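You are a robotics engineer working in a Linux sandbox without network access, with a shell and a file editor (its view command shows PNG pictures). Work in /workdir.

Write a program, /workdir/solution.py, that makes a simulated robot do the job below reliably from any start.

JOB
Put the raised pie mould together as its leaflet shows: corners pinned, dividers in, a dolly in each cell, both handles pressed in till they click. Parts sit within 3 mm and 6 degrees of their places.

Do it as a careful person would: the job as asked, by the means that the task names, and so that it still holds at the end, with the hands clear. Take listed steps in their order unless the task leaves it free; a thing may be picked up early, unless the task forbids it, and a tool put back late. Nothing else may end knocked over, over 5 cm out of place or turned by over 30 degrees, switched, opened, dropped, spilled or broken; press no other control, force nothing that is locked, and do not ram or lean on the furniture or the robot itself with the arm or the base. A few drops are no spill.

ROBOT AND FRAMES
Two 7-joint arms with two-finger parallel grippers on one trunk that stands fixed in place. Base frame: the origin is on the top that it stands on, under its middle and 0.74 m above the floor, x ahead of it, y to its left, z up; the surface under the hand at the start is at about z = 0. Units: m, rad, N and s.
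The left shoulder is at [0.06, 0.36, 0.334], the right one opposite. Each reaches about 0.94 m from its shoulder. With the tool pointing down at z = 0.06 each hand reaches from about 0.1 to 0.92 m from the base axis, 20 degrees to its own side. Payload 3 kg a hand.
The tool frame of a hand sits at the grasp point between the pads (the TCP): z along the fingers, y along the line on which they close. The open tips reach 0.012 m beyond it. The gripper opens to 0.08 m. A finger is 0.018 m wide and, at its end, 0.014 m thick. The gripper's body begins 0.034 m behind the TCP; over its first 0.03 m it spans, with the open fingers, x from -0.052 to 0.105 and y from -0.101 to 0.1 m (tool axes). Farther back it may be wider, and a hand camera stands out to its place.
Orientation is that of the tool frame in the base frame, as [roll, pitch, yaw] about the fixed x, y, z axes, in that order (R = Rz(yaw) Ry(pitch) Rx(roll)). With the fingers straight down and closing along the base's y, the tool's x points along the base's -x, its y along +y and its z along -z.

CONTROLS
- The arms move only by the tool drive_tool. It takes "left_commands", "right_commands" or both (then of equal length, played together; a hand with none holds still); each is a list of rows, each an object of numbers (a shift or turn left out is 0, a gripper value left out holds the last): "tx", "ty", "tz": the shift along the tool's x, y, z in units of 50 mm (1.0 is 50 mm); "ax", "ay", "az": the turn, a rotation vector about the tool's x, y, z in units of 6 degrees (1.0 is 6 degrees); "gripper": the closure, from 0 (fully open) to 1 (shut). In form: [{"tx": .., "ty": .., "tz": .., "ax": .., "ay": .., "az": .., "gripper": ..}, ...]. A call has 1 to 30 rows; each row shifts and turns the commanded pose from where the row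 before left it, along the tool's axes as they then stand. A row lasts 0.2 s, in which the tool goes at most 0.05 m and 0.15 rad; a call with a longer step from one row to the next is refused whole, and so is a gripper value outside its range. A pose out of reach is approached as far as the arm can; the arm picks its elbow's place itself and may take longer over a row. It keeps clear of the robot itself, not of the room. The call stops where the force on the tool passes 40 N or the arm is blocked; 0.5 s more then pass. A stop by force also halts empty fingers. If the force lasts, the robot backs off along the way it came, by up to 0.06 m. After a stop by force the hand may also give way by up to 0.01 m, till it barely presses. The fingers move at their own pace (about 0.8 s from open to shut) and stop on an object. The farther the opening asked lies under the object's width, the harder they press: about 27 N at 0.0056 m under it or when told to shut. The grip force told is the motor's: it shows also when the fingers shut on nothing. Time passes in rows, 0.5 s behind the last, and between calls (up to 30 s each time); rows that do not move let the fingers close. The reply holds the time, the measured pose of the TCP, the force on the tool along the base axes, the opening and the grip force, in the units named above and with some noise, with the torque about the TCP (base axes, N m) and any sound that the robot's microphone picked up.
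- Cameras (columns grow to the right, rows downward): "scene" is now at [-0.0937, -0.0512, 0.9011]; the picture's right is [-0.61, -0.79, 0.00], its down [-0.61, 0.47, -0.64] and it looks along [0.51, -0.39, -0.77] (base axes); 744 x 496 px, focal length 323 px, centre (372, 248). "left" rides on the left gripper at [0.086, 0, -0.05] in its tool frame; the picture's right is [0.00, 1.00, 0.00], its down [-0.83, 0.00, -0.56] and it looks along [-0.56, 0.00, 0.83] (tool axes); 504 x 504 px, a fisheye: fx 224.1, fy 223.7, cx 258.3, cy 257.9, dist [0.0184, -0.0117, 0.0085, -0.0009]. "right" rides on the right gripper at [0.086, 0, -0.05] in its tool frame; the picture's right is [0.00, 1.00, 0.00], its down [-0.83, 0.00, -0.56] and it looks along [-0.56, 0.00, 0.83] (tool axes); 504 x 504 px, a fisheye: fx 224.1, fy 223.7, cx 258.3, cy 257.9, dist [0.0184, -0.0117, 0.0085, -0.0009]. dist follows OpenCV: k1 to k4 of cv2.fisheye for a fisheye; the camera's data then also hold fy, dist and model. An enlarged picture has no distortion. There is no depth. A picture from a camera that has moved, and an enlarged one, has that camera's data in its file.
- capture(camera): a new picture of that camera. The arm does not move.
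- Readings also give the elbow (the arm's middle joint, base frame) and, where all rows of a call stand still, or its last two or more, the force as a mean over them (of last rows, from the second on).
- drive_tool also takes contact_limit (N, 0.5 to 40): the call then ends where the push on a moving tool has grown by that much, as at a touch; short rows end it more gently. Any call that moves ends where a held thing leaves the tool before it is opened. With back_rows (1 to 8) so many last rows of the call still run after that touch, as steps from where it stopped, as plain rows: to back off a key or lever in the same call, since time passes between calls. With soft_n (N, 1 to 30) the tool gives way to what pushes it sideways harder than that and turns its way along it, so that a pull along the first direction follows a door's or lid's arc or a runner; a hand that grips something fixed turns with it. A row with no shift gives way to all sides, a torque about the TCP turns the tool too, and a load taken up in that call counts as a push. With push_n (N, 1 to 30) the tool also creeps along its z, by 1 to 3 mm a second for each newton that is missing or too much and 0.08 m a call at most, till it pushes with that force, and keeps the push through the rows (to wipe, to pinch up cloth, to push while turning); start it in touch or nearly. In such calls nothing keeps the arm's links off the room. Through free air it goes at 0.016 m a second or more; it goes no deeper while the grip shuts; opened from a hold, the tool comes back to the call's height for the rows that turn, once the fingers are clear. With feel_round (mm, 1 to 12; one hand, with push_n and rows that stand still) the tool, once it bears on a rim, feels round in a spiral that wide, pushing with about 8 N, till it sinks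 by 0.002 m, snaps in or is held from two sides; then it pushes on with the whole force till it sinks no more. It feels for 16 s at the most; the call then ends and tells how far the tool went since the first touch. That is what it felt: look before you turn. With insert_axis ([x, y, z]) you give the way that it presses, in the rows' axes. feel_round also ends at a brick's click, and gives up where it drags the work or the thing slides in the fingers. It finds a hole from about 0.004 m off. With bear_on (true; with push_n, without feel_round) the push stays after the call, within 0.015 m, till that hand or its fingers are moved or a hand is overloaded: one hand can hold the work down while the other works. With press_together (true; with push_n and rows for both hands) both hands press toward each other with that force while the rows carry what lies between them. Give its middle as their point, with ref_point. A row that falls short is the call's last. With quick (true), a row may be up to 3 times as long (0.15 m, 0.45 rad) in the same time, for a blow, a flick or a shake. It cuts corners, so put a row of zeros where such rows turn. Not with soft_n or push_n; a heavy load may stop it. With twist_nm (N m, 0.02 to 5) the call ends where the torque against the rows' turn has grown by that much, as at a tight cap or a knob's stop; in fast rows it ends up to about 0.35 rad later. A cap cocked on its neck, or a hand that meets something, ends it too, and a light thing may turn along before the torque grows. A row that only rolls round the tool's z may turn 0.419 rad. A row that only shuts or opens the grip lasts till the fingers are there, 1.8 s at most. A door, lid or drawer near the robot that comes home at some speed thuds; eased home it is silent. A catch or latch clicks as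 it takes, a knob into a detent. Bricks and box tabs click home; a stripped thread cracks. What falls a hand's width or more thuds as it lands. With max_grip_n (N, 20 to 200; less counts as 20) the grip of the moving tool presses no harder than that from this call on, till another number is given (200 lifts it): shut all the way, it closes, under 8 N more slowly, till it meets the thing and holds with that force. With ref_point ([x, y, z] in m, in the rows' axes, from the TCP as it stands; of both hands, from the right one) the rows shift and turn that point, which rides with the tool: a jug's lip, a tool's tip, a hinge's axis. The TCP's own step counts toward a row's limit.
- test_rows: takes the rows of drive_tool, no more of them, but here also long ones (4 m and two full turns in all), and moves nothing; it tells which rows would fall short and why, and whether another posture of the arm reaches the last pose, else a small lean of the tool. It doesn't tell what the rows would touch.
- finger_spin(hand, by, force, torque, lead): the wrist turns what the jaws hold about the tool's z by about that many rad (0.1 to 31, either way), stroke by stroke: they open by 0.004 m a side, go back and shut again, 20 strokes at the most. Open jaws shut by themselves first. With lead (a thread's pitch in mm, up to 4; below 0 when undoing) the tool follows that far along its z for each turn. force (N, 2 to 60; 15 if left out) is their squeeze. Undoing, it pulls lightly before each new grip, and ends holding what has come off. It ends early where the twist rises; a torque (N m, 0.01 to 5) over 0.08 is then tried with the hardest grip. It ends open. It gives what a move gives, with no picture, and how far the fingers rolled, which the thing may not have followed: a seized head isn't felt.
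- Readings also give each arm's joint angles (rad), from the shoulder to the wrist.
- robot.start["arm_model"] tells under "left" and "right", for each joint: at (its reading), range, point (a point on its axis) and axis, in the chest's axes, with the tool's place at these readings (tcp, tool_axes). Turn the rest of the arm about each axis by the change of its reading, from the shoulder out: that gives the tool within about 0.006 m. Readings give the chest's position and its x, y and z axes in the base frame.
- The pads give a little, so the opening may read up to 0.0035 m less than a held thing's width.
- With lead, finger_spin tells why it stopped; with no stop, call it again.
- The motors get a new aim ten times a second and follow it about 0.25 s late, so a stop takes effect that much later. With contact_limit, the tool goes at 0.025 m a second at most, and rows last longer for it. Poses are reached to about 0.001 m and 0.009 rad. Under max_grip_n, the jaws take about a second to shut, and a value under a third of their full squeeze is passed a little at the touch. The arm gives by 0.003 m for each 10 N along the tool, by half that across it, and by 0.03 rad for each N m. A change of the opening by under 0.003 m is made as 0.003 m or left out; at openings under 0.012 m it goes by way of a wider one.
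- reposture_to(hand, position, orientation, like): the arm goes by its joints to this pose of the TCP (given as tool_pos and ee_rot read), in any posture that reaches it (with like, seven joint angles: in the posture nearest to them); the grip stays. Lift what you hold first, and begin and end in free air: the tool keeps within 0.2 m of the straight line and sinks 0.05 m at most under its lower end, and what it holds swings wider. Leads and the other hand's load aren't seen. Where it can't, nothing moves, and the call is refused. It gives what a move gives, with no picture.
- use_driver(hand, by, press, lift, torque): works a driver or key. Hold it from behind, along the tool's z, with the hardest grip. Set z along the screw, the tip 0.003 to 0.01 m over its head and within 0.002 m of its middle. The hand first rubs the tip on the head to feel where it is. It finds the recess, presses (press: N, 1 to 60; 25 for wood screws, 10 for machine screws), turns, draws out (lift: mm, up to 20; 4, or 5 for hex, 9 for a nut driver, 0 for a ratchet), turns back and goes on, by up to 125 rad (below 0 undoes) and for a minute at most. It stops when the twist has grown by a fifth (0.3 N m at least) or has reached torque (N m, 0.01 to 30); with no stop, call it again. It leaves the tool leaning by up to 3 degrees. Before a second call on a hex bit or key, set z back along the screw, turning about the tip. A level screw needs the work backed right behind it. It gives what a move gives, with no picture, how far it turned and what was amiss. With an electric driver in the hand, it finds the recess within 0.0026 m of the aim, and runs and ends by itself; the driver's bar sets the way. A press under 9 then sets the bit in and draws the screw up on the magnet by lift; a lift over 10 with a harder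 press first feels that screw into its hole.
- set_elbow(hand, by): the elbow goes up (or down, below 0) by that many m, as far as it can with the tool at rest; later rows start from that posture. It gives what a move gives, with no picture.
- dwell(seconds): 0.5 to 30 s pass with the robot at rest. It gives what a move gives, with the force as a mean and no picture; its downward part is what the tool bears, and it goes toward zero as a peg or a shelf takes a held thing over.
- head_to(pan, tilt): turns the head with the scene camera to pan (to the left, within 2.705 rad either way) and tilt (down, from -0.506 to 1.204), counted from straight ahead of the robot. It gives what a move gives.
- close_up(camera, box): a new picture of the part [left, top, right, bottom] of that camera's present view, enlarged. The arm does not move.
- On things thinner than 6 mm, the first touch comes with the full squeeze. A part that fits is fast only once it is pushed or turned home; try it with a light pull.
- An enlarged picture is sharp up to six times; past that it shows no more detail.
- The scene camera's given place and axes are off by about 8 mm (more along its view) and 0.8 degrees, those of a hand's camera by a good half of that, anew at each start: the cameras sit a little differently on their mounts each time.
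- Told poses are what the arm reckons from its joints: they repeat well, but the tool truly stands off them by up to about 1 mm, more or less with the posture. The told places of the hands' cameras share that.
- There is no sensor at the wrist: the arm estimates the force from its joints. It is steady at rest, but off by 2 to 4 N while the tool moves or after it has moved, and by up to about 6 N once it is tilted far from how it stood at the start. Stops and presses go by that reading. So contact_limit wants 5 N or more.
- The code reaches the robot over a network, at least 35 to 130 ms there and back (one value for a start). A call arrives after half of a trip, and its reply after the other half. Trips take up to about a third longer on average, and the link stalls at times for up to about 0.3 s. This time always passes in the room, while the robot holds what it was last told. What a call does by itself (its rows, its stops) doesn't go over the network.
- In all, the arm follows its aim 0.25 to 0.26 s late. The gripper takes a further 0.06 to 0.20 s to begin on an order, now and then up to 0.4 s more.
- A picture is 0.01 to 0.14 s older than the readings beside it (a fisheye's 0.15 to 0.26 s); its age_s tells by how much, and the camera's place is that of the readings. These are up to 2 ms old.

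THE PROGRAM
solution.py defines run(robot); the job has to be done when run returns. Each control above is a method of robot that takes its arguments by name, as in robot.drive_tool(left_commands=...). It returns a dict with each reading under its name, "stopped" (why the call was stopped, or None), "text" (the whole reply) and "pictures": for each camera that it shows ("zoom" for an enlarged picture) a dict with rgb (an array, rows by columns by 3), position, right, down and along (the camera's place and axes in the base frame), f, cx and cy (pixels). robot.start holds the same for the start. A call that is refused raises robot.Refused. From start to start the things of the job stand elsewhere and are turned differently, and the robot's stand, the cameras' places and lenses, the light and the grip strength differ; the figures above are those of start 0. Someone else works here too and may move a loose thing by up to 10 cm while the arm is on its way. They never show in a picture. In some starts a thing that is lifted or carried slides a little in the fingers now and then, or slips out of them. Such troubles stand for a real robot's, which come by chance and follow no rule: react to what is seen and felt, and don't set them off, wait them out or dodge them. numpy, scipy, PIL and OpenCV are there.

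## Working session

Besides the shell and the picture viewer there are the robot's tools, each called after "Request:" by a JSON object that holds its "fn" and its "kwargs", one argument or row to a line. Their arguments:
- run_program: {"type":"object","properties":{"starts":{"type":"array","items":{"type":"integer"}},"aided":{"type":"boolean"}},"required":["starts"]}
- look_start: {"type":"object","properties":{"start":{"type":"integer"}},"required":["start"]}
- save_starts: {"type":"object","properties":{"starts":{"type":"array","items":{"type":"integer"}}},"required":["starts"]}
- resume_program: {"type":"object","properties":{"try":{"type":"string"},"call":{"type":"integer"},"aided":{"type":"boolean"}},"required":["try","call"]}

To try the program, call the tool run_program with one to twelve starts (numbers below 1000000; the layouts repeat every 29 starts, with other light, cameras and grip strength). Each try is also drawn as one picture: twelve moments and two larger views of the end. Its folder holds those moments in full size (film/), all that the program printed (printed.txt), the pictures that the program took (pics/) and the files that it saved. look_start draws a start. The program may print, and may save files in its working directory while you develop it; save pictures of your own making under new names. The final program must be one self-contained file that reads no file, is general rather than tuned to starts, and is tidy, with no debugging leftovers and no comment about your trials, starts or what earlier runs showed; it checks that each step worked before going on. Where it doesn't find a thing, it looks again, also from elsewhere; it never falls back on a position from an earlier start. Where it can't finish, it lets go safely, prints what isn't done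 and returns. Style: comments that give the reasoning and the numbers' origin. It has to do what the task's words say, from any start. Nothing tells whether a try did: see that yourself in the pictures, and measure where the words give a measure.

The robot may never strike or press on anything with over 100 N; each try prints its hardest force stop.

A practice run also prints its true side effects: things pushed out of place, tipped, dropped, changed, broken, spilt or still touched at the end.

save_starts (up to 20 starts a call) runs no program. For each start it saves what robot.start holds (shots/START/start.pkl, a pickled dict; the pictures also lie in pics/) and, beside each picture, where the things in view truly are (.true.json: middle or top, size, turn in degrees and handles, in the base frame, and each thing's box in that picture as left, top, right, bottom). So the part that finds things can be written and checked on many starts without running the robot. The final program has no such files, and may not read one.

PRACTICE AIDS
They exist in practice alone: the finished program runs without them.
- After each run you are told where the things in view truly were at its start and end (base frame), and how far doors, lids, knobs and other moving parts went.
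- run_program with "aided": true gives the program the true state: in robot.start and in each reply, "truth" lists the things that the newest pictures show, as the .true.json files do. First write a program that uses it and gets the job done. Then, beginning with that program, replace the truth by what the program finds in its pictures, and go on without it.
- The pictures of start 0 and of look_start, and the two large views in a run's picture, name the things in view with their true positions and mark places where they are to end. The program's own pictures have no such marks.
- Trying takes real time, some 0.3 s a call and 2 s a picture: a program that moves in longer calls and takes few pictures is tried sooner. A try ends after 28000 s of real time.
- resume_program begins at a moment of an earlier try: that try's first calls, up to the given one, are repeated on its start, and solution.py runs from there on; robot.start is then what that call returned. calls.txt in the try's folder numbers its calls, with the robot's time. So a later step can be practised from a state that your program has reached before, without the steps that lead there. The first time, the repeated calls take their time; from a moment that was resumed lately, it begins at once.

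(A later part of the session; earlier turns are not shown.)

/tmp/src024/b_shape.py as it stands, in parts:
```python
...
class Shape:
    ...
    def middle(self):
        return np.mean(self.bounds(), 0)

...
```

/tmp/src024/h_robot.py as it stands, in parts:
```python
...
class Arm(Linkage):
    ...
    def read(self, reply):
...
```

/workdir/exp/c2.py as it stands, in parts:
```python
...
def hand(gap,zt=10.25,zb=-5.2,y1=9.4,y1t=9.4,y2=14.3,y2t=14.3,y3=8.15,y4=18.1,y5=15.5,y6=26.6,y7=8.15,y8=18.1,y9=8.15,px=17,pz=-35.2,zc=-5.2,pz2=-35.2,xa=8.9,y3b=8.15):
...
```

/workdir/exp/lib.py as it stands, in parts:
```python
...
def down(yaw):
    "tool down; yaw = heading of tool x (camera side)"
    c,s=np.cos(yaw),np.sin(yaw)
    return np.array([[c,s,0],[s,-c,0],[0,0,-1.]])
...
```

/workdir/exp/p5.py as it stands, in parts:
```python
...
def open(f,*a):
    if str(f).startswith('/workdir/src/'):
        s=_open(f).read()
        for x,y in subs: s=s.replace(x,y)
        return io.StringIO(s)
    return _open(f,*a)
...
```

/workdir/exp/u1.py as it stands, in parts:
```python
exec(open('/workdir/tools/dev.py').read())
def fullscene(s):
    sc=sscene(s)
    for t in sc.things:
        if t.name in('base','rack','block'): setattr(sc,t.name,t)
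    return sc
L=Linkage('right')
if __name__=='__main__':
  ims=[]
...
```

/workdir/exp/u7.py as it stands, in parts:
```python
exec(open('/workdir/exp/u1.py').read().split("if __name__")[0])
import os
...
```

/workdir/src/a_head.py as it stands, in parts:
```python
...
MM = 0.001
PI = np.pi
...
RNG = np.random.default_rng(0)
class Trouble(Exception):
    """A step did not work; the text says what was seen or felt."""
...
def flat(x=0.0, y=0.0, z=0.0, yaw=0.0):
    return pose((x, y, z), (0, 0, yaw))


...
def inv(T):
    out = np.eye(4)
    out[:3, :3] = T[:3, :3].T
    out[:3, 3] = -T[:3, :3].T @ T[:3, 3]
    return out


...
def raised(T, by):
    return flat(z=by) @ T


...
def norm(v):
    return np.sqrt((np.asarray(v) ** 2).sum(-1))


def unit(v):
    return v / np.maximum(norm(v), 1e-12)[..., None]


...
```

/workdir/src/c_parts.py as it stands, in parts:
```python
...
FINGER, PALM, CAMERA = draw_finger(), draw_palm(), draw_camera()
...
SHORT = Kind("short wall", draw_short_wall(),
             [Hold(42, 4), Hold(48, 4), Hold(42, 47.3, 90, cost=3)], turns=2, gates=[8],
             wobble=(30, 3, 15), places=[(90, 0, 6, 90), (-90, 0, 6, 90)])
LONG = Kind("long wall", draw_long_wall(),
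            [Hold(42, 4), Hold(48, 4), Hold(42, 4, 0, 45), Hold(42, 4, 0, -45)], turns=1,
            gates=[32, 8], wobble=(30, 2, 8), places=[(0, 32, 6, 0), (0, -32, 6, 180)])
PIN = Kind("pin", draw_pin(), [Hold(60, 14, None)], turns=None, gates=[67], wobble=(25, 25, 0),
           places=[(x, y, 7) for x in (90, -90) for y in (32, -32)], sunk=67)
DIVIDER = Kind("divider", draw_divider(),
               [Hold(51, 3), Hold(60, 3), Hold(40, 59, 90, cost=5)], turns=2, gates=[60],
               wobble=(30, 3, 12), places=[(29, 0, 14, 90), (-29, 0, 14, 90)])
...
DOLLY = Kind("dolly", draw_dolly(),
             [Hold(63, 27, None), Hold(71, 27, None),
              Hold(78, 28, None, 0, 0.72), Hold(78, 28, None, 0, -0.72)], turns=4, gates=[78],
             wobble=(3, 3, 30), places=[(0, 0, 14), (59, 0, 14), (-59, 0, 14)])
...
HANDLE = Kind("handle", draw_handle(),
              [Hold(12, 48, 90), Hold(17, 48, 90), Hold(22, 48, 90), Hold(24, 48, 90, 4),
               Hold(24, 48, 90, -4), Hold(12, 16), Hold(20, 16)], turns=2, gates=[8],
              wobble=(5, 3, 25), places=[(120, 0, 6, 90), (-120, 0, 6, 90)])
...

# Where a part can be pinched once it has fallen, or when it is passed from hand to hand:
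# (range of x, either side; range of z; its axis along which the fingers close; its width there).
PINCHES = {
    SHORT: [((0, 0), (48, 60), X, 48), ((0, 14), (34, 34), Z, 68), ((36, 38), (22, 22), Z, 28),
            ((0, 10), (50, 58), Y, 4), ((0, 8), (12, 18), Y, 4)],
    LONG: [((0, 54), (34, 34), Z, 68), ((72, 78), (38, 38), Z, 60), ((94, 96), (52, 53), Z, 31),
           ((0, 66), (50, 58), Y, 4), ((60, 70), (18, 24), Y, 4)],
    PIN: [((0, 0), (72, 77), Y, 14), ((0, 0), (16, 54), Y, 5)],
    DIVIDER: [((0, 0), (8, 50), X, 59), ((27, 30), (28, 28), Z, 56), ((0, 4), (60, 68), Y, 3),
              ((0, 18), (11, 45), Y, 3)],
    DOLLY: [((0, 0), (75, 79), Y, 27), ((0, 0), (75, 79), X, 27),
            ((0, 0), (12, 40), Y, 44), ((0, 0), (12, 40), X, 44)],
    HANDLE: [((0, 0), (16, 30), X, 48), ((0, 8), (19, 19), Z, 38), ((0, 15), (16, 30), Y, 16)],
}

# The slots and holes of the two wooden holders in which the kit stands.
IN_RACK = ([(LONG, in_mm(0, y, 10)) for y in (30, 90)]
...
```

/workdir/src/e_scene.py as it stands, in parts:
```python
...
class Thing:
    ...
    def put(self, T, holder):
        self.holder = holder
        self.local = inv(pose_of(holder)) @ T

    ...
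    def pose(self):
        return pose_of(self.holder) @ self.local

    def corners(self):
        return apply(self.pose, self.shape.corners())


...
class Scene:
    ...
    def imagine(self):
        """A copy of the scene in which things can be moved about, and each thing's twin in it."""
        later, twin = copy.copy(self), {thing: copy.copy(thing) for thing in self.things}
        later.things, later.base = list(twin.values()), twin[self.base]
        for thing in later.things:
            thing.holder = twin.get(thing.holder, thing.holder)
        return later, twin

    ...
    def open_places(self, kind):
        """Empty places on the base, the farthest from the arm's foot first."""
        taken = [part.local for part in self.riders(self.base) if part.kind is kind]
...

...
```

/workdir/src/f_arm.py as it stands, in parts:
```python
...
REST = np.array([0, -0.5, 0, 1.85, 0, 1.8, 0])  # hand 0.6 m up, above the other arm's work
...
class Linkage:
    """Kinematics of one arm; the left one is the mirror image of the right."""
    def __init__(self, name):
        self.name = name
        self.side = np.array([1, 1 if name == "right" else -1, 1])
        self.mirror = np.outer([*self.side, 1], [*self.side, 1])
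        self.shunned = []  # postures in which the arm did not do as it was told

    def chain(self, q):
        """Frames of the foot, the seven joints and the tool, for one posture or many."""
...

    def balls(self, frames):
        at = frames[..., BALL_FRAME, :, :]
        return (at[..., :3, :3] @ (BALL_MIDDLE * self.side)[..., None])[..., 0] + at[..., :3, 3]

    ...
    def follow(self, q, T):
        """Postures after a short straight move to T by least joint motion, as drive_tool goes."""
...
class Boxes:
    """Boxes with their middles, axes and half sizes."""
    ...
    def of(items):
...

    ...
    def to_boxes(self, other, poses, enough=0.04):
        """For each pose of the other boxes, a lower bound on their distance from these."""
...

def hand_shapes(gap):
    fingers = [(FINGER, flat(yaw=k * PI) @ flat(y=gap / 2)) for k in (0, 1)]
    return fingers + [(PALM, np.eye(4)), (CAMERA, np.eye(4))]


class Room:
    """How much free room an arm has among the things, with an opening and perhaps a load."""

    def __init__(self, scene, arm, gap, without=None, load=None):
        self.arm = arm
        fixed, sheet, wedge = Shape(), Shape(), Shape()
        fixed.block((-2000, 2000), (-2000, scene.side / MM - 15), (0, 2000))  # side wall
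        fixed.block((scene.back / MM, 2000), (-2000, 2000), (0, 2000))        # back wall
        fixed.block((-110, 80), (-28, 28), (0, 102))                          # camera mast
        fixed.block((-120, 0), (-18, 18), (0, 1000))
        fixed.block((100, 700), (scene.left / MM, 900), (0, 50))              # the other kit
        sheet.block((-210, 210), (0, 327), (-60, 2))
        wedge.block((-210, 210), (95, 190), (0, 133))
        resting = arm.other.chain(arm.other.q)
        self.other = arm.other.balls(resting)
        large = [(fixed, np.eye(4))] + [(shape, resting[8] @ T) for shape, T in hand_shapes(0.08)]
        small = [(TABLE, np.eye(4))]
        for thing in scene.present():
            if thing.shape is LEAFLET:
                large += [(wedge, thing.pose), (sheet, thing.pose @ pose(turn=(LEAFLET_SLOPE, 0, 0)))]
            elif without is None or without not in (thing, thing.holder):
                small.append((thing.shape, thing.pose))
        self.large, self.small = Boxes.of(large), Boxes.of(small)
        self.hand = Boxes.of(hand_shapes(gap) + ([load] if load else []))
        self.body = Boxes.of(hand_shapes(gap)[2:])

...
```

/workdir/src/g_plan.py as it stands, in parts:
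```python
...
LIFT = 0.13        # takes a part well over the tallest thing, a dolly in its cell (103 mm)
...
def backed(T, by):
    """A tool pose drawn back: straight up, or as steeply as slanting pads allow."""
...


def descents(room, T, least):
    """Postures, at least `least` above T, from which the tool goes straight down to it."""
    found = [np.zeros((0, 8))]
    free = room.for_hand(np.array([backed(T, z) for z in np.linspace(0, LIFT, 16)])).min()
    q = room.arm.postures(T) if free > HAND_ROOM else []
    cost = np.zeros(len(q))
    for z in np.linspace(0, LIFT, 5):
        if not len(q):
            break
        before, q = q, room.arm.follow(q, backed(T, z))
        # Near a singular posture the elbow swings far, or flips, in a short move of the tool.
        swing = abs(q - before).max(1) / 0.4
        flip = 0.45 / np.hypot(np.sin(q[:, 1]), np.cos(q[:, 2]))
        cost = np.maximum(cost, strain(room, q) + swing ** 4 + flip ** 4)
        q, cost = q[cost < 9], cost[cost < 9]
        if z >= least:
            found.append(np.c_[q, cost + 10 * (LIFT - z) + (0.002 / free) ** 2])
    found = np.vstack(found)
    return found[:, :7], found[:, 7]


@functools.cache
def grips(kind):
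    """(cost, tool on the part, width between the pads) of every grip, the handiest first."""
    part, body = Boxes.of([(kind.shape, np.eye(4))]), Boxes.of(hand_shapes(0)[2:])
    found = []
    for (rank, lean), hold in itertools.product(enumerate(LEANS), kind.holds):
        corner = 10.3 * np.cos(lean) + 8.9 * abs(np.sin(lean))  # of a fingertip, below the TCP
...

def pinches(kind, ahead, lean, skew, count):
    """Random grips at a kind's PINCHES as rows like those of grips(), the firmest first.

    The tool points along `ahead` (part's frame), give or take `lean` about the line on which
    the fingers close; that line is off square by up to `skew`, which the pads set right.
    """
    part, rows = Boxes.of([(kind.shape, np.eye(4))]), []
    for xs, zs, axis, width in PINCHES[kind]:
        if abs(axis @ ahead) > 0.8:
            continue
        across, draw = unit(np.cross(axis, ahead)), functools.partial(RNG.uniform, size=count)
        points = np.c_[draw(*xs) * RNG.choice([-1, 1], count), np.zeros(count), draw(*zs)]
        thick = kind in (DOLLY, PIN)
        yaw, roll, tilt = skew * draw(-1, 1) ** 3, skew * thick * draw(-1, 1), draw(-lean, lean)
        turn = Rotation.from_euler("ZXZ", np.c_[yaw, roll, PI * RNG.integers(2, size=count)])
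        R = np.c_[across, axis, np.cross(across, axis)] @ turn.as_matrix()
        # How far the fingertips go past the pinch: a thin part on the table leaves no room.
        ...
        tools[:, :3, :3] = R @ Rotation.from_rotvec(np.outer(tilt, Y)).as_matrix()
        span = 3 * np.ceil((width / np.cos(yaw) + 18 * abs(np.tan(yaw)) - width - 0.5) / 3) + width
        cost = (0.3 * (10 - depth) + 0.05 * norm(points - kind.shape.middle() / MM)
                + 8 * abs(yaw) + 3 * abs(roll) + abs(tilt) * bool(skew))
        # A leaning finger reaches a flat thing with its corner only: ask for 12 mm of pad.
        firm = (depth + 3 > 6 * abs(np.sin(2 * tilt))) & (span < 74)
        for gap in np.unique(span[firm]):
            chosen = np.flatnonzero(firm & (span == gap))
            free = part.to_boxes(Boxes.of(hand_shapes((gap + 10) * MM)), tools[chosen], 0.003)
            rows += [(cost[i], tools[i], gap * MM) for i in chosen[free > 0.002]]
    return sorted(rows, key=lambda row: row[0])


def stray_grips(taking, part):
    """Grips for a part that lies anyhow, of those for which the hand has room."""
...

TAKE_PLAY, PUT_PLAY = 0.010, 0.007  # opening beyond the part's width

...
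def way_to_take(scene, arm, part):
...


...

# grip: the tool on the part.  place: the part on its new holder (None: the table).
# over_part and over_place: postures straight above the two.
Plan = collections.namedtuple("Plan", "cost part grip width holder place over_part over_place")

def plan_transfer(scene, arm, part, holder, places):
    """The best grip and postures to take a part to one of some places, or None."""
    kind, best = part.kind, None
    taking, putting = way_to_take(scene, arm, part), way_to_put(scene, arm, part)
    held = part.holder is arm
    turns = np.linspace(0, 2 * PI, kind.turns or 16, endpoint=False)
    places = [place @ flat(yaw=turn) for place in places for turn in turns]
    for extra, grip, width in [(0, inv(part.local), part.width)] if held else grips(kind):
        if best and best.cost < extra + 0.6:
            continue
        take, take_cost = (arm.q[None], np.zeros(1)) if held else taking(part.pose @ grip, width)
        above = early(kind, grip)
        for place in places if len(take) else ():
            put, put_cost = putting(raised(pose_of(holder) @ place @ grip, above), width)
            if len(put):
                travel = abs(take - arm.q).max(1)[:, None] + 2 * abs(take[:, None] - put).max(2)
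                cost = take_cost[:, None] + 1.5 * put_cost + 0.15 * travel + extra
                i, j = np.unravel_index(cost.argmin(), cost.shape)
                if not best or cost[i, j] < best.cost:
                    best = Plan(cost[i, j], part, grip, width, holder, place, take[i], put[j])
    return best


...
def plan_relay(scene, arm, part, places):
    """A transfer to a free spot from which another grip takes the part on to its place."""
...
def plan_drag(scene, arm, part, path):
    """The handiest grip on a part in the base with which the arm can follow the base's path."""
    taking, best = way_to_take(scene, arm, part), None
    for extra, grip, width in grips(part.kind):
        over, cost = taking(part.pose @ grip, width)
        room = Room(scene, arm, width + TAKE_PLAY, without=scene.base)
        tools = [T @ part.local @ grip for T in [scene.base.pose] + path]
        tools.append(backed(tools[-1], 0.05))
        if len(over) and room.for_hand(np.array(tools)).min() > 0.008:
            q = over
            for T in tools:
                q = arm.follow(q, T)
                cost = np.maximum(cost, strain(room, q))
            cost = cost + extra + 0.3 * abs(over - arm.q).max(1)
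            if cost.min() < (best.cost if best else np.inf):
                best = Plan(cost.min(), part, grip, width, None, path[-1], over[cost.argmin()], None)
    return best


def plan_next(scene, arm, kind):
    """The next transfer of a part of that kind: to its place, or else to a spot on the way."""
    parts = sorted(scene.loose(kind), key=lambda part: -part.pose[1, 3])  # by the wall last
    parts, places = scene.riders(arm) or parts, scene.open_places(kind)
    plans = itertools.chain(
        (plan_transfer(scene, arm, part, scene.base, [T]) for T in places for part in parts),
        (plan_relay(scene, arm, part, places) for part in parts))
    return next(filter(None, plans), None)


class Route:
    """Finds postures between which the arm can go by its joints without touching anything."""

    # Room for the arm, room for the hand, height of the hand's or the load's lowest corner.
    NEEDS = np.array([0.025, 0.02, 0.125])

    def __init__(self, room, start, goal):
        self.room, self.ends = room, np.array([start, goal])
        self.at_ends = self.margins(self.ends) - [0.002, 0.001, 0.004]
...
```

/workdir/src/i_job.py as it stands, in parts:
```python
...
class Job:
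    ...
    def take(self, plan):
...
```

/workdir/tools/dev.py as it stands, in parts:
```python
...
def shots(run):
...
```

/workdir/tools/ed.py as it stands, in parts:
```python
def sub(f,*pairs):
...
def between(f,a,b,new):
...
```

```bash
cd /workdir && cp -r src /tmp/src030 && python - <<'EOF'
exec(open('tools/ed.py').read())
s=open('src/g_plan.py').read()
i=s.index("def pinches(");j=s.index("TAKE_PLAY, PUT_PLAY =")
pin=s[i:j];open('src/g_plan.py','w').write(s[:i]+s[j:])
sub('g_plan.py','''def descents(room, T, least):
    """Postures, at least `least` above T, from which the tool goes straight down to it."""''','''def drawn(T, by):
    """A tool pose drawn back along the fingers."""
    return T @ flat(z=-by)


def descents(room, T, least, back=backed):
    """Postures, at least `least` back from T, from which the tool goes straight to it."""''',
"np.array([backed(T, z) for z in np.linspace(0, LIFT, 16)])","np.array([back(T, z) for z in np.linspace(0, LIFT, 16)])",
"room.arm.follow(q, backed(T, z))","room.arm.follow(q, back(T, z))",
'''# grip: the tool on the part.  place: the part on its new holder (None: the table).
# over_part and over_place: postures straight above the two.
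Plan = collections.namedtuple("Plan", "cost part grip width holder place over_part over_place")''',
'''# grip: the tool on the part.  place: the part on its new holder (None: the table), if it is
# to be put down.  over_part and over_place: postures straight above the two.
Plan = collections.namedtuple("Plan", "cost part grip width over_part holder place over_place",
                              defaults=(None,) * 3)''',
"Plan(cost[i, j], part, grip, width, holder, place, take[i], put[j])","Plan(cost[i, j], part, grip, width, take[i], holder, place, put[j])",
"Plan(cost.min(), part, grip, width, None, path[-1], over[cost.argmin()], None)","Plan(cost.min(), part, grip, width, over[cost.argmin()], None, path[-1])")
between('g_plan.py','def plan_next(','class Route','''def plan_move(scene, arm, parts):
    """A transfer of one of some like parts: to its place, or else to a spot on the way."""
    places = scene.open_places(parts[0].kind) if parts else []
    plans = itertools.chain(
        (plan_transfer(scene, arm, part, scene.base, [T]) for T in places for part in parts),
        (plan_relay(scene, arm, part, places) for part in parts))
    return next(filter(None, plans), None)


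''')
sub('f_arm.py','''        large = [(fixed, np.eye(4))] + [(shape, resting[8] @ T) for shape, T in hand_shapes(0.08)]''','''        large = [(fixed, np.eye(4))] + hand_shapes(arm.other.gap, resting[8])''',
'''def hand_shapes(gap):
    fingers = [(FINGER, flat(yaw=k * PI) @ flat(y=gap / 2)) for k in (0, 1)]
    return fingers + [(PALM, np.eye(4)), (CAMERA, np.eye(4))]''','''def hand_shapes(gap, tool=np.eye(4)):
    fingers = [(FINGER, tool @ flat(yaw=k * PI) @ flat(y=gap / 2)) for k in (0, 1)]
    return fingers + [(PALM, tool), (CAMERA, tool)]''',
'''    def balls(self, frames):''','''    def beside(self, q, gap):
        """A stand-in for this arm, for whom the other one has another posture and opening."""
        arm, other = copy.copy(self), copy.copy(self.other)
        arm.other, other.q, other.gap = other, q, gap
        return arm

    def balls(self, frames):''',
'''        self.shunned = []  # postures''','''        self.q, self.gap, self.other = REST, 0.08, None
        self.shunned = []  # postures''')
sub('e_scene.py','''        later.things, later.base = list(twin.values()), twin[self.base]
''','''        later.things = list(twin.values())
        later.base, later.rack, later.block = twin[self.base], twin[self.rack], twin[self.block]
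''')
open('src/g_rescue.py','w').write('''# ------------------------------------------------------- planning for a fallen part
# A fallen part is picked up by whatever grip there is room for.  The left hand then takes it
# over and holds it out upright, so that the right one gets its usual grip.

MID_AIR = (0.28, -0.2, 0.22), (0.42, 0.05, 0.36)  # corners of the space where the hands meet
APART = 0.008  # between the hands: each arm may be 1 mm off, the part in the fingers 3 mm


'''+pin+'''def plan_pick(scene, arm, part):
    """The firmest grip that the arm has on a part that lies anyhow, or None."""
    taking, best = way_to_take(scene, arm, part), None
    for extra, grip, width in stray_grips(taking, part)[:1000]:
        if best and best.cost < extra + 0.6:
            break
        over, cost = taking(part.pose @ grip, width)
        if len(over) and (not best or extra + cost.min() < best.cost):
            best = Plan(extra + cost.min(), part, grip, width, over[cost.argmin()])
    return best


def lever(part, T, grip):
    """The arm on which a part at T pulls round the line between the pads by its weight."""
    return abs(np.cross(part.shape.middle() - grip[:3, 3], T[2, :3]) @ grip[:3, 1])


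def stations(scene, arm, part, grip, width, turns):
    """(cost, pose, posture) in which an arm holds a part out and can draw back, the best first."""
    room, found = Room(scene, arm.beside(REST, 0.08), width + TAKE_PLAY, without=part), []
    for turn in turns:
        T = pose(RNG.uniform(*MID_AIR), turn)
        back, cost = descents(room, T @ grip, LIFT, drawn)
        cost = cost + 0.2 * norm(back - arm.q) + 30 * lever(part, T, grip)
        if len(back):
            found.append((cost.min(), T, arm.follow(back[[cost.argmin()]], T @ grip)[0]))
    return sorted(found, key=lambda row: row[0])


def plan_offer(scene, arm, part, grip, width):
    """A posture in which the other arm, with that grip, holds a part out to this one, or None."""
    later, twin = scene.imagine()
    least, best = np.inf, None
    turns = np.outer(np.linspace(-PI, PI, 40), Z)
    for cost, T, q in stations(scene, arm.other, part, grip, width, turns)[:12]:
        if cost + 2 < least:
            twin[part].put(T, None)
            plan = plan_move(later, arm.beside(q, width + TAKE_PLAY), [twin[part]])
            if plan and passable(grip, width, plan.grip, plan.width):
                cost += plan.cost + 3 * (plan.holder is not later.base)
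                least, best = (cost, q) if cost < least else (least, best)
    return best


def passable(given, given_width, taken, taken_width, back=backed):
    """Whether one hand can come to its grip on a part, and the other then leave its own."""
    steps = np.linspace(0, 0.1, 11)
    ways = [back(taken, by) for by in steps] + [pose(by * given[:3, 2]) @ taken for by in steps]
    giver = Boxes.of(hand_shapes(given_width + TAKE_PLAY, given))
    return giver.to_boxes(Boxes.of(hand_shapes(taken_width + TAKE_PLAY)), np.array(ways)).min() > APART


def plan_pass(scene, arm, part):
    """This arm's posture, and the other one's plan to take over the part that it holds."""
    mine, options = inv(part.local), []
    for ahead in X, -X, Y, -Y, -Z:
        for cost, grip, width in pinches(part.kind, ahead, 0.9, 0, 25):
            if passable(mine, part.width, grip, width, drawn):
                onward = (extra for extra, *usual in grips(part.kind)[:150] if passable(grip, width, *usual))
                options.append((cost + next(onward, np.inf), grip, width))
    held_out = stations(scene, arm, part, mine, part.width, Rotation.random(150, RNG).as_rotvec())
    for extra, grip, width in sorted(options, key=lambda row: row[0])[:20]:
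        meetings = []
        for cost, T, q in held_out[:40] if np.isfinite(extra) else ():
            other = arm.other.beside(q, part.width + TAKE_PLAY)
            over, more = descents(Room(scene, other, width + TAKE_PLAY, part), T @ grip, 0.09, drawn)
            more = more + cost + 0.2 * norm(over - other.q) + 30 * lever(part, T, grip)
            if len(over):
                meetings.append((q, Plan(more.min(), part, grip, width, over[more.argmin()])))
        if meetings and plan_offer(scene, arm, part, grip, width) is not None:
            return min(meetings, key=lambda meeting: meeting[1].cost)
    raise Trouble(f"the hands have no way to pass the {part.name}")
''')
EOF
cat > exp/v1.py <<'EOF'
exec(open('/workdir/tools/dev.py').read())
exec(open('/workdir/exp/u1.py').read().split("if __name__")[0])
note=lambda *a:None
def arms(q):
    a,b=Linkage('right'),Linkage('left');a.q=q;a.other,b.other=b,a;a.pose=a.chain(q)[8];return a
if __name__=='__main__':
  S=shots('024_start129')
  for kind in [KD[k] for k in sys.argv[1].split(',')]:
    s=next(s for s in S if any(n==kind.name and h=='right' for n,T,h in s['things']))
    for k in range(int(sys.argv[2])):
        sc=fullscene(s);i=[h for n,T,h in s['things']].index('right');part=sc.things[i];arm=arms(s['q'])
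        part.put(flat(.5,-.2,0,RNG.uniform(-3,3))@pose(turn=(PI/2*RNG.choice([-1,1]),0,0)),None);part.put(raised(part.pose,-part.corners()[:,2].min()),None);part.astray=True
        empty=copy.copy(sc);empty.things=[part];empty.back=2
        G=stray_grips(way_to_take(empty,arm,part),part);g=G[int(len(G)*RNG.random()**2)]
        part.put(arm.pose@inv(g[1]),arm);part.width=g[2];t=time.time()
        try:
            q,p=plan_pass(sc,arm,part);r='ok %.1f left w %d at %s z %s'%(p.cost,p.width*1000,(p.grip[:3,3]*1000).round(),p.grip[:3,2].round(1))
        except Trouble as e: r='FAIL'
        print(kind.name,'w %d'%(g[2]*1000),(g[1][:3,3]*1000).round(),g[1][:3,2].round(1),r,'%.0fs'%(time.time()-t),flush=True)
EOF
grep -n "def fullscene" -A8 exp/u1.py; export OMP_NUM_THREADS=1; (timeout 550 python exp/v1.py "short wall,long wall,divider" 4 > /tmp/a.txt 2>&1 &  timeout 550 python exp/v1.py "pin,dolly,handle" 4 > /tmp/b.txt 2>&1; wait); cat /tmp/a.txt /tmp/b.txt
```

```text
2:def fullscene(s):
3-    sc=sscene(s)
4-    for t in sc.things:
5-        if t.name in('base','rack','block'): setattr(sc,t.name,t)
6-    return sc
7-L=Linkage('right')
8-if __name__=='__main__':
9-  ims=[]
10-  for run,i0,name in [('020_start125',8,'short wall'),('020_start122',76,'dolly'),('020_start127',67,'dolly'),('019_start95',24,'long wall'),('019_start100',26,'long wall'),('018_start96',96,'handle')]:
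Traceback (most recent call last):
  File "/workdir/exp/v1.py", line 14, in <module>
    G=stray_grips(way_to_take(empty,arm,part),part);g=G[int(len(G)*RNG.random()**2)]
  File "/workdir/src/g_rescue.py", line 48, in stray_grips
    free = taking.room(width).for_hand(part.pose @ np.array([row[1] for row in some]))
           ~~~~~~~~~~~^^^^^^^
  File "/workdir/src/g_plan.py", line 88, in <lambda>
    self.room = functools.cache(lambda width: Room(scene, arm, width + play, without=part))
                                              ~~~~^^^^^^^^^^^^^^^^^^^^^^^^^^^^^^^^^^^^^^^^
  File "/workdir/src/f_arm.py", line 162, in __init__
    fixed.block((scene.back / MM, 2000), (-2000, 2000), (0, 2000))        # back wall
    ~~~~~~~~~~~^^^^^^^^^^^^^^^^^^^^^^^^^^^^^^^^^^^^^^^^^^^^^^^^^^^
  File "/workdir/src/b_shape.py", line 46, in block
    self.solid(list(itertools.product(xs, ys, zs)))
    ~~~~~~~~~~^^^^^^^^^^^^^^^^^^^^^^^^^^^^^^^^^^^^^
  File "/workdir/src/b_shape.py", line 42, in solid
    self.solids.append(np.unique(ConvexHull(corners).equations.round(7), axis=0))
                                 ~~~~~~~~~~^^^^^^^^^
  File "scipy/spatial/_qhull.pyx", line 2492, in scipy.spatial._qhull.ConvexHull.__init__
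  File "scipy/spatial/_qhull.pyx", line 356, in scipy.spatial._qhull._Qhull.__init__
scipy.spatial._qhull.QhullError: QH6013 qhull input error: input is less than 3-dimensional since all points have the same x coordinate    2

While executing:  | qhull i Qt
Options selected for Qhull 2020.2.r 2020/08/31:
  run-id 945281489  incidence  Qtriangulate  _pre-merge  _zero-centrum
  _max-width  4  Error-roundoff 2.8e-15  _one-merge 1.9e-14
  _near-inside 9.7e-14  Visible-distance 5.5e-15  U-max-coplanar 5.5e-15
  Width-outside 1.1e-14  _wide-facet 3.3e-14  _maxoutside 2.2e-14

Traceback (most recent call last):
  File "/workdir/exp/v1.py", line 14, in <module>
    G=stray_grips(way_to_take(empty,arm,part),part);g=G[int(len(G)*RNG.random()**2)]
                                                      ~^^^^^^^^^^^^^^^^^^^^^^^^^^^^^
IndexError: list index out of range
```

```bash
cd /workdir && sed -i 's/empty.back=2/empty.back=1.5/; s/part.put(raised(part.pose,-part.corners()\[:,2\].min()),None)/part.put(raised(part.pose,-part.corners()[:,2].min()),None);part.put(part.pose@flat(yaw=PI\/2*(kind is PIN)),None)/' exp/v1.py; export OMP_NUM_THREADS=1; (timeout 550 python exp/v1.py "short wall,long wall,divider" 4 > /tmp/a.txt 2>&1 &  timeout 550 python exp/v1.py "pin,dolly,handle" 4 > /tmp/b.txt 2>&1; wait); cat /tmp/a.txt /tmp/b.txt | tail -30
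```

```text
short wall w 71 [-1.  8. 34.] [-0. -1. -0.] ok 1.5 left w 48 at [ 0. -3. 56.] z [-0.   0.8  0.5] 10s
short wall w 71 [ 5. -6. 34.] [-0.  1.  0.] ok 1.9 left w 48 at [-0.  3. 52.] z [ 0.  -0.9  0.4] 15s
short wall w 31 [-36.  -7.  22.] [-0.2  1.  -0. ] ok 2.8 left w 28 at [38.  0. 22.] z [-1.  -0.2  0. ] 7s
short wall w 48 [-0.  8. 49.] [-0.  -1.  -0.1] ok 1.9 left w 68 at [ 1. -3. 34.] z [0.4 0.9 0. ] 9s
long wall w 71 [16. -8. 34.] [-0.1  1.  -0. ] ok 2.5 left w 4 at [-64.   0.  19.] z [0.9 0.  0.4] 5s
long wall w 68 [-33.  10.  34.] [-0.3 -1.  -0. ] ok 4.6 left w 4 at [-65.   0.  23.] z [1.  0.  0.1] 5s
long wall w 34 [-95.  -9.  53.] [ 0.2  1.  -0. ] ok 3.9 left w 4 at [66.  0. 21.] z [-0.8  0.   0.6] 5s
long wall w 68 [-3.  7. 34.] [-0.1 -1.   0. ] ok 3.0 left w 4 at [-64.   0.  21.] z [0.9 0.  0.5] 4s
divider w 56 [-28.  11.  28.] [ 0. -1.  0.] ok 1.7 left w 59 at [ 0. -4. 19.] z [-0.   0.8  0.7] 6s
divider w 62 [-0. 11. 49.] [-0.  -1.   0.1] ok 1.4 left w 59 at [-0. -3. 15.] z [ 0.   0.9 -0.4] 25s
divider w 59 [ -0. -12.  40.] [-0.   1.  -0.2] ok 2.2 left w 59 at [-0.  1.  9.] z [ 0.  -1.   0.1] 6s
divider w 59 [-30.  11.  28.] [-0. -1.  0.] ok 2.6 left w 59 at [-0. -3. 39.] z [-0.   0.9  0.5] 6s
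pin w 11 [ 9.  0. 52.] [-1.  -0.1 -0.2] FAIL 2s
pin w 17 [-11.  -2.  75.] [1.  0.1 0.1] ok 2.0 left w 5 at [ 4.  0. 39.] z [-0.8  0.   0.6] 8s
pin w 14 [-9. -0. 76.] [ 1.   0.  -0.1] ok 2.2 left w 5 at [ 3.  0. 38.] z [-0.9 -0.   0.5] 8s
pin w 5 [-10.   1.  37.] [ 1.  -0.1  0.3] FAIL 10s
dolly w 50 [-0.  2. 29.] [ 0.2 -1.  -0. ] FAIL 7s
dolly w 27 [-0. -6. 77.] [ 0.1  1.  -0.2] ok 2.2 left w 44 at [ 0.  3. 38.] z [ 0.  -0.9  0.3] 7s
dolly w 53 [ 1. -6. 34.] [-0.2  1.   0.1] FAIL 9s
dolly w 30 [-0.  4. 78.] [ 0.1 -0.9 -0.5] ok 1.7 left w 44 at [-0. -2. 39.] z [0.  1.  0.2] 20s
handle w 41 [ 6. -9. 19.] [ 0.6  0.8 -0. ] ok 1.4 left w 48 at [-0.  3. 20.] z [ 0.  -0.9  0.3] 62s
handle w 41 [  6. -10.  19.] [ 0.8  0.6 -0. ] FAIL 3s
handle w 48 [ 0.  9. 27.] [ 0.  -0.8  0.5] ok 1.2 left w 38 at [ 0. -1. 19.] z [0.1 1.  0. ] 88s
handle w 38 [-1.  6. 19.] [ 0.1 -1.  -0. ] ok 1.6 left w 48 at [ 0. -4. 17.] z [-0.   0.7  0.7] 16s
```

```bash
cd /workdir && python - <<'EOF'
exec(open('tools/ed.py').read())
between('c_parts.py','# Where a part can be pinched','# The slots and holes of','''# Where a part can be pinched once it has fallen, or when it is passed from hand to hand:
# (range of x, either side; range of z; its axis along which the fingers close, None where it is
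# round; its width there).
PINCHES = {
    SHORT: [((0, 0), (48, 62), X, 48), ((0, 0), (-3, -2), X, 36), ((0, 14), (34, 34), Z, 68),
            ((36, 38), (22, 22), Z, 28), ((0, 14), (50, 58), Y, 4), ((0, 8), (12, 18), Y, 4)],
    LONG: [((0, 54), (34, 34), Z, 68), ((72, 78), (38, 38), Z, 60), ((94, 96), (52, 53), Z, 31),
           ((0, 66), (48, 56), Y, 4), ((60, 66), (18, 24), Y, 4)],
    PIN: [((0, 0), (72, 77), None, 14), ((0, 0), (12, 54), None, 5)],
    DIVIDER: [((0, 0), (8, 50), X, 59), ((27, 30), (28, 28), Z, 56), ((0, 4), (60, 68), Y, 3),
              ((0, 18), (11, 45), Y, 3)],
    DOLLY: [((0, 0), (75, 79), None, 27), ((0, 0), (9, 42), Y, 44), ((0, 0), (9, 42), X, 44)],
    HANDLE: [((0, 0), (14, 32), X, 48), ((0, 8), (19, 19), Z, 38), ((0, 20), (14, 32), Y, 16)],
}

''')
sub('g_rescue.py','''        if abs(axis @ ahead) > 0.8:''','''        axis = unit(np.cross(Z, ahead + 1e-6 * X)) if axis is None else axis
        if abs(axis @ ahead) > 0.8:''',
'''        if len(over) and (not best or extra + cost.min() < best.cost):
            best = Plan(extra + cost.min(), part, grip, width, over[cost.argmin()])
''','''        better = extra + cost.min(initial=np.inf) < (best.cost if best else np.inf)
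        if better and next(second_grips(part.kind, grip, width), None):
            best = Plan(extra + cost.min(), part, grip, width, over[cost.argmin()])
''')
between('g_rescue.py','def plan_offer(',None,'''def passable(given, given_width, taken, taken_width, back=backed):
    """Whether one hand can come to its grip on a part, and the other then leave its own."""
    giver, taker = (hand_boxes(round(width + TAKE_PLAY, 3)) for width in (given_width, taken_width))
    return all(giver.to_boxes(taker, inv(given) @ [back(taken, by), pose(by * given[:3, 2]) @ taken]).min()
               > APART for by in np.linspace(0, 0.1, 11))


@functools.cache
def helping_grips(kind):
    """Pinches for the left hand that leave room for a usual grip, the handiest pairs first."""
    rows = []
    for cost, grip, width in (row for ahead in SIDES for row in pinches(kind, ahead, 0, 0, 1)):
        usual = (extra for extra, *hold in grips(kind)[:150] if passable(grip, width, *hold))
        # Faces are held more firmly than edges, and a hand reaches ill from below.
        cost += 20 * width + 2 * max(grip[2, 2], 0)
        rows += [(cost + extra, grip, width) for extra in itertools.islice(usual, 1)]
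    return sorted(rows, key=lambda row: row[0])


def second_grips(kind, grip, width):
    """The helping grips that go together with a grip of the right hand."""
    return (row for row in helping_grips(kind) if passable(grip, width, *row[1:], drawn))


def offers(scene, arm, part, grip, width):
    """Yield (cost, posture) in which the other arm, with that grip, holds a part out to this one."""
    later, twin = scene.imagine()
    turns = np.outer(np.linspace(-PI, PI, 40), Z)
    for cost, T, q in stations(scene, arm.other, part, grip, width, turns)[:10]:
        twin[part].put(T, None)
        plan = plan_move(later, arm.beside(q, width + TAKE_PLAY), [twin[part]])
        if plan and passable(grip, width, plan.grip, plan.width):
            yield cost + plan.cost + 3 * (plan.holder is not later.base), q


def plan_pass(scene, arm, part):
    """This arm's posture, and the other one's plan to take over the part that it holds."""
    mine = inv(part.local), part.width
    held_out = stations(scene, arm, part, *mine, Rotation.random(150, RNG).as_rotvec())
    for _, grip, width in itertools.islice(second_grips(part.kind, *mine), 20):
        meetings = []
        for cost, T, q in held_out[:40]:
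            other = arm.other.beside(q, part.width + TAKE_PLAY)
            over, more = descents(Room(scene, other, width + TAKE_PLAY, part), T @ grip, 0.09, drawn)
            more = more + cost + 0.2 * norm(over - other.q) + 30 * lever(part, T, grip)
            if len(over):
                meetings.append((q, Plan(more.min(), part, grip, width, over[more.argmin()])))
        if meetings and next(offers(scene, arm, part, grip, width), None):
            return min(meetings, key=lambda meeting: meeting[1].cost)
    raise Trouble(f"the hands have no way to pass the {part.name}")
''')
sub('f_arm.py','''class Room:''','''@functools.cache
def hand_boxes(gap):
    return Boxes.of(hand_shapes(gap))


class Room:''')
sub('g_rescue.py',"Boxes.of(hand_shapes((gap + 10) * MM))","hand_boxes(gap * MM + TAKE_PLAY)")
s=open('exp/v1.py').read()
s=s.replace("g=G[int(len(G)*RNG.random()**2)]","t=time.time();n=len(helping_grips(kind));t0=time.time()-t;G=[G[int(len(G)*RNG.random()**2)] for _ in range(30)];G=[g for g in G if next(second_grips(kind,*g[1:]),None)];g=G[0];print(n,'%.0fs'%t0,len(G),end=' ')")
open('exp/v1.py','w').write(s)
EOF
export OMP_NUM_THREADS=1; (timeout 550 python exp/v1.py "short wall,long wall,divider" 3 > /tmp/a.txt 2>&1 &  timeout 550 python exp/v1.py "pin,dolly,handle" 3 > /tmp/b.txt 2>&1; wait); cat /tmp/a.txt /tmp/b.txt | tail -30
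```

```text
239 10s 30 short wall w 48 [-0.  6. 58.] [-0. -1.  0.] ok 1.5 left w 68 at [-5. -0. 34.] z [-0.  1.  0.] 4s
239 0s 29 short wall w 68 [-13.  -7.  34.] [-0.1  1.   0. ] ok 1.9 left w 28 at [38.  0. 22.] z [-0. -1.  0.] 32s
239 0s 29 short wall w 51 [ 0. -7. 52.] [0.  1.  0.1] ok 1.9 left w 68 at [-0.  0. 34.] z [-0.1 -1.   0. ] 3s
451 3s 30 long wall w 68 [ 3.  9. 34.] [ 0.3 -1.  -0. ] ok 2.2 left w 68 at [54. -0. 34.] z [-0.7  0.7  0. ] 6s
451 0s 30 long wall w 68 [ 1. -7. 34.] [ 0.2  1.  -0. ] ok 2.2 left w 4 at [66.  0. 20.] z [-1.  0. -0.] 3s
451 0s 30 long wall w 37 [-95.  11.  53.] [-0.2 -1.   0.1] ok 4.8 left w 4 at [66.  0. 20.] z [-1.  0. -0.] 3s
235 7s 17 divider w 59 [ -0. -12.  41.] [-0.   1.  -0.1] ok 2.3 left w 59 at [-0.  0.  9.] z [ 0.  -1.  -0.2] 13s
235 0s 16 divider w 59 [ 0. 11. 45.] [ 0. -1. -0.] ok 1.9 left w 59 at [-0. -0.  8.] z [0.  1.  0.1] 5s
235 0s 21 divider w 59 [ 0. 11.  8.] [-0. -1. -0.] ok 1.7 left w 59 at [-0. -0. 36.] z [0.  1.  0.3] 5s
191 12s 22 pin w 17 [10.  0. 75.] [-1.  -0.  -0.2] ok 1.8 left w 5 at [-0. -0. 34.] z [ 1.   0.2 -0. ] 11s
191 0s 17 pin w 14 [-10.   0.  73.] [ 1.  -0.   0.3] ok 2.0 left w 5 at [ 0. -0. 39.] z [-1.   0.2 -0. ] 10s
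191 0s 13 pin w 5 [-11.   0.  49.] [ 1.  -0.   0.2] ok 1.6 left w 5 at [ 0.  0. 19.] z [-0.9 -0.4  0. ] 10s
251 4s 21 dolly w 30 [ -4. -11.  77.] [ 0.3  0.9 -0.1] ok 2.0 left w 44 at [ 0.  0. 40.] z [ 0. -1. -0.] 9s
251 0s 12 dolly w 33 [-0.  5. 76.] [ 0.1 -1.   0.1] ok 1.8 left w 44 at [ 0. -0. 40.] z [ 0.   1.  -0.1] 9s
251 0s 12 dolly w 44 [ 1.  7. 36.] [-0.1 -0.9 -0.4] FAIL 8s
233 19s 29 handle w 38 [ 1.  6. 19.] [ 0.2 -1.  -0. ] ok 1.6 left w 48 at [ 0. -0. 15.] z [0.  0.8 0.6] 11s
233 0s 29 handle w 48 [ 0.  8. 19.] [ 0.  -0.8  0.6] ok 1.3 left w 38 at [ 0. -0. 19.] z [0. 1. 0.] 11s
233 0s 29 handle w 48 [-0. 12. 19.] [ 0.  -1.  -0.3] ok 2.0 left w 38 at [ 0. -0. 19.] z [0. 1. 0.] 11s
```

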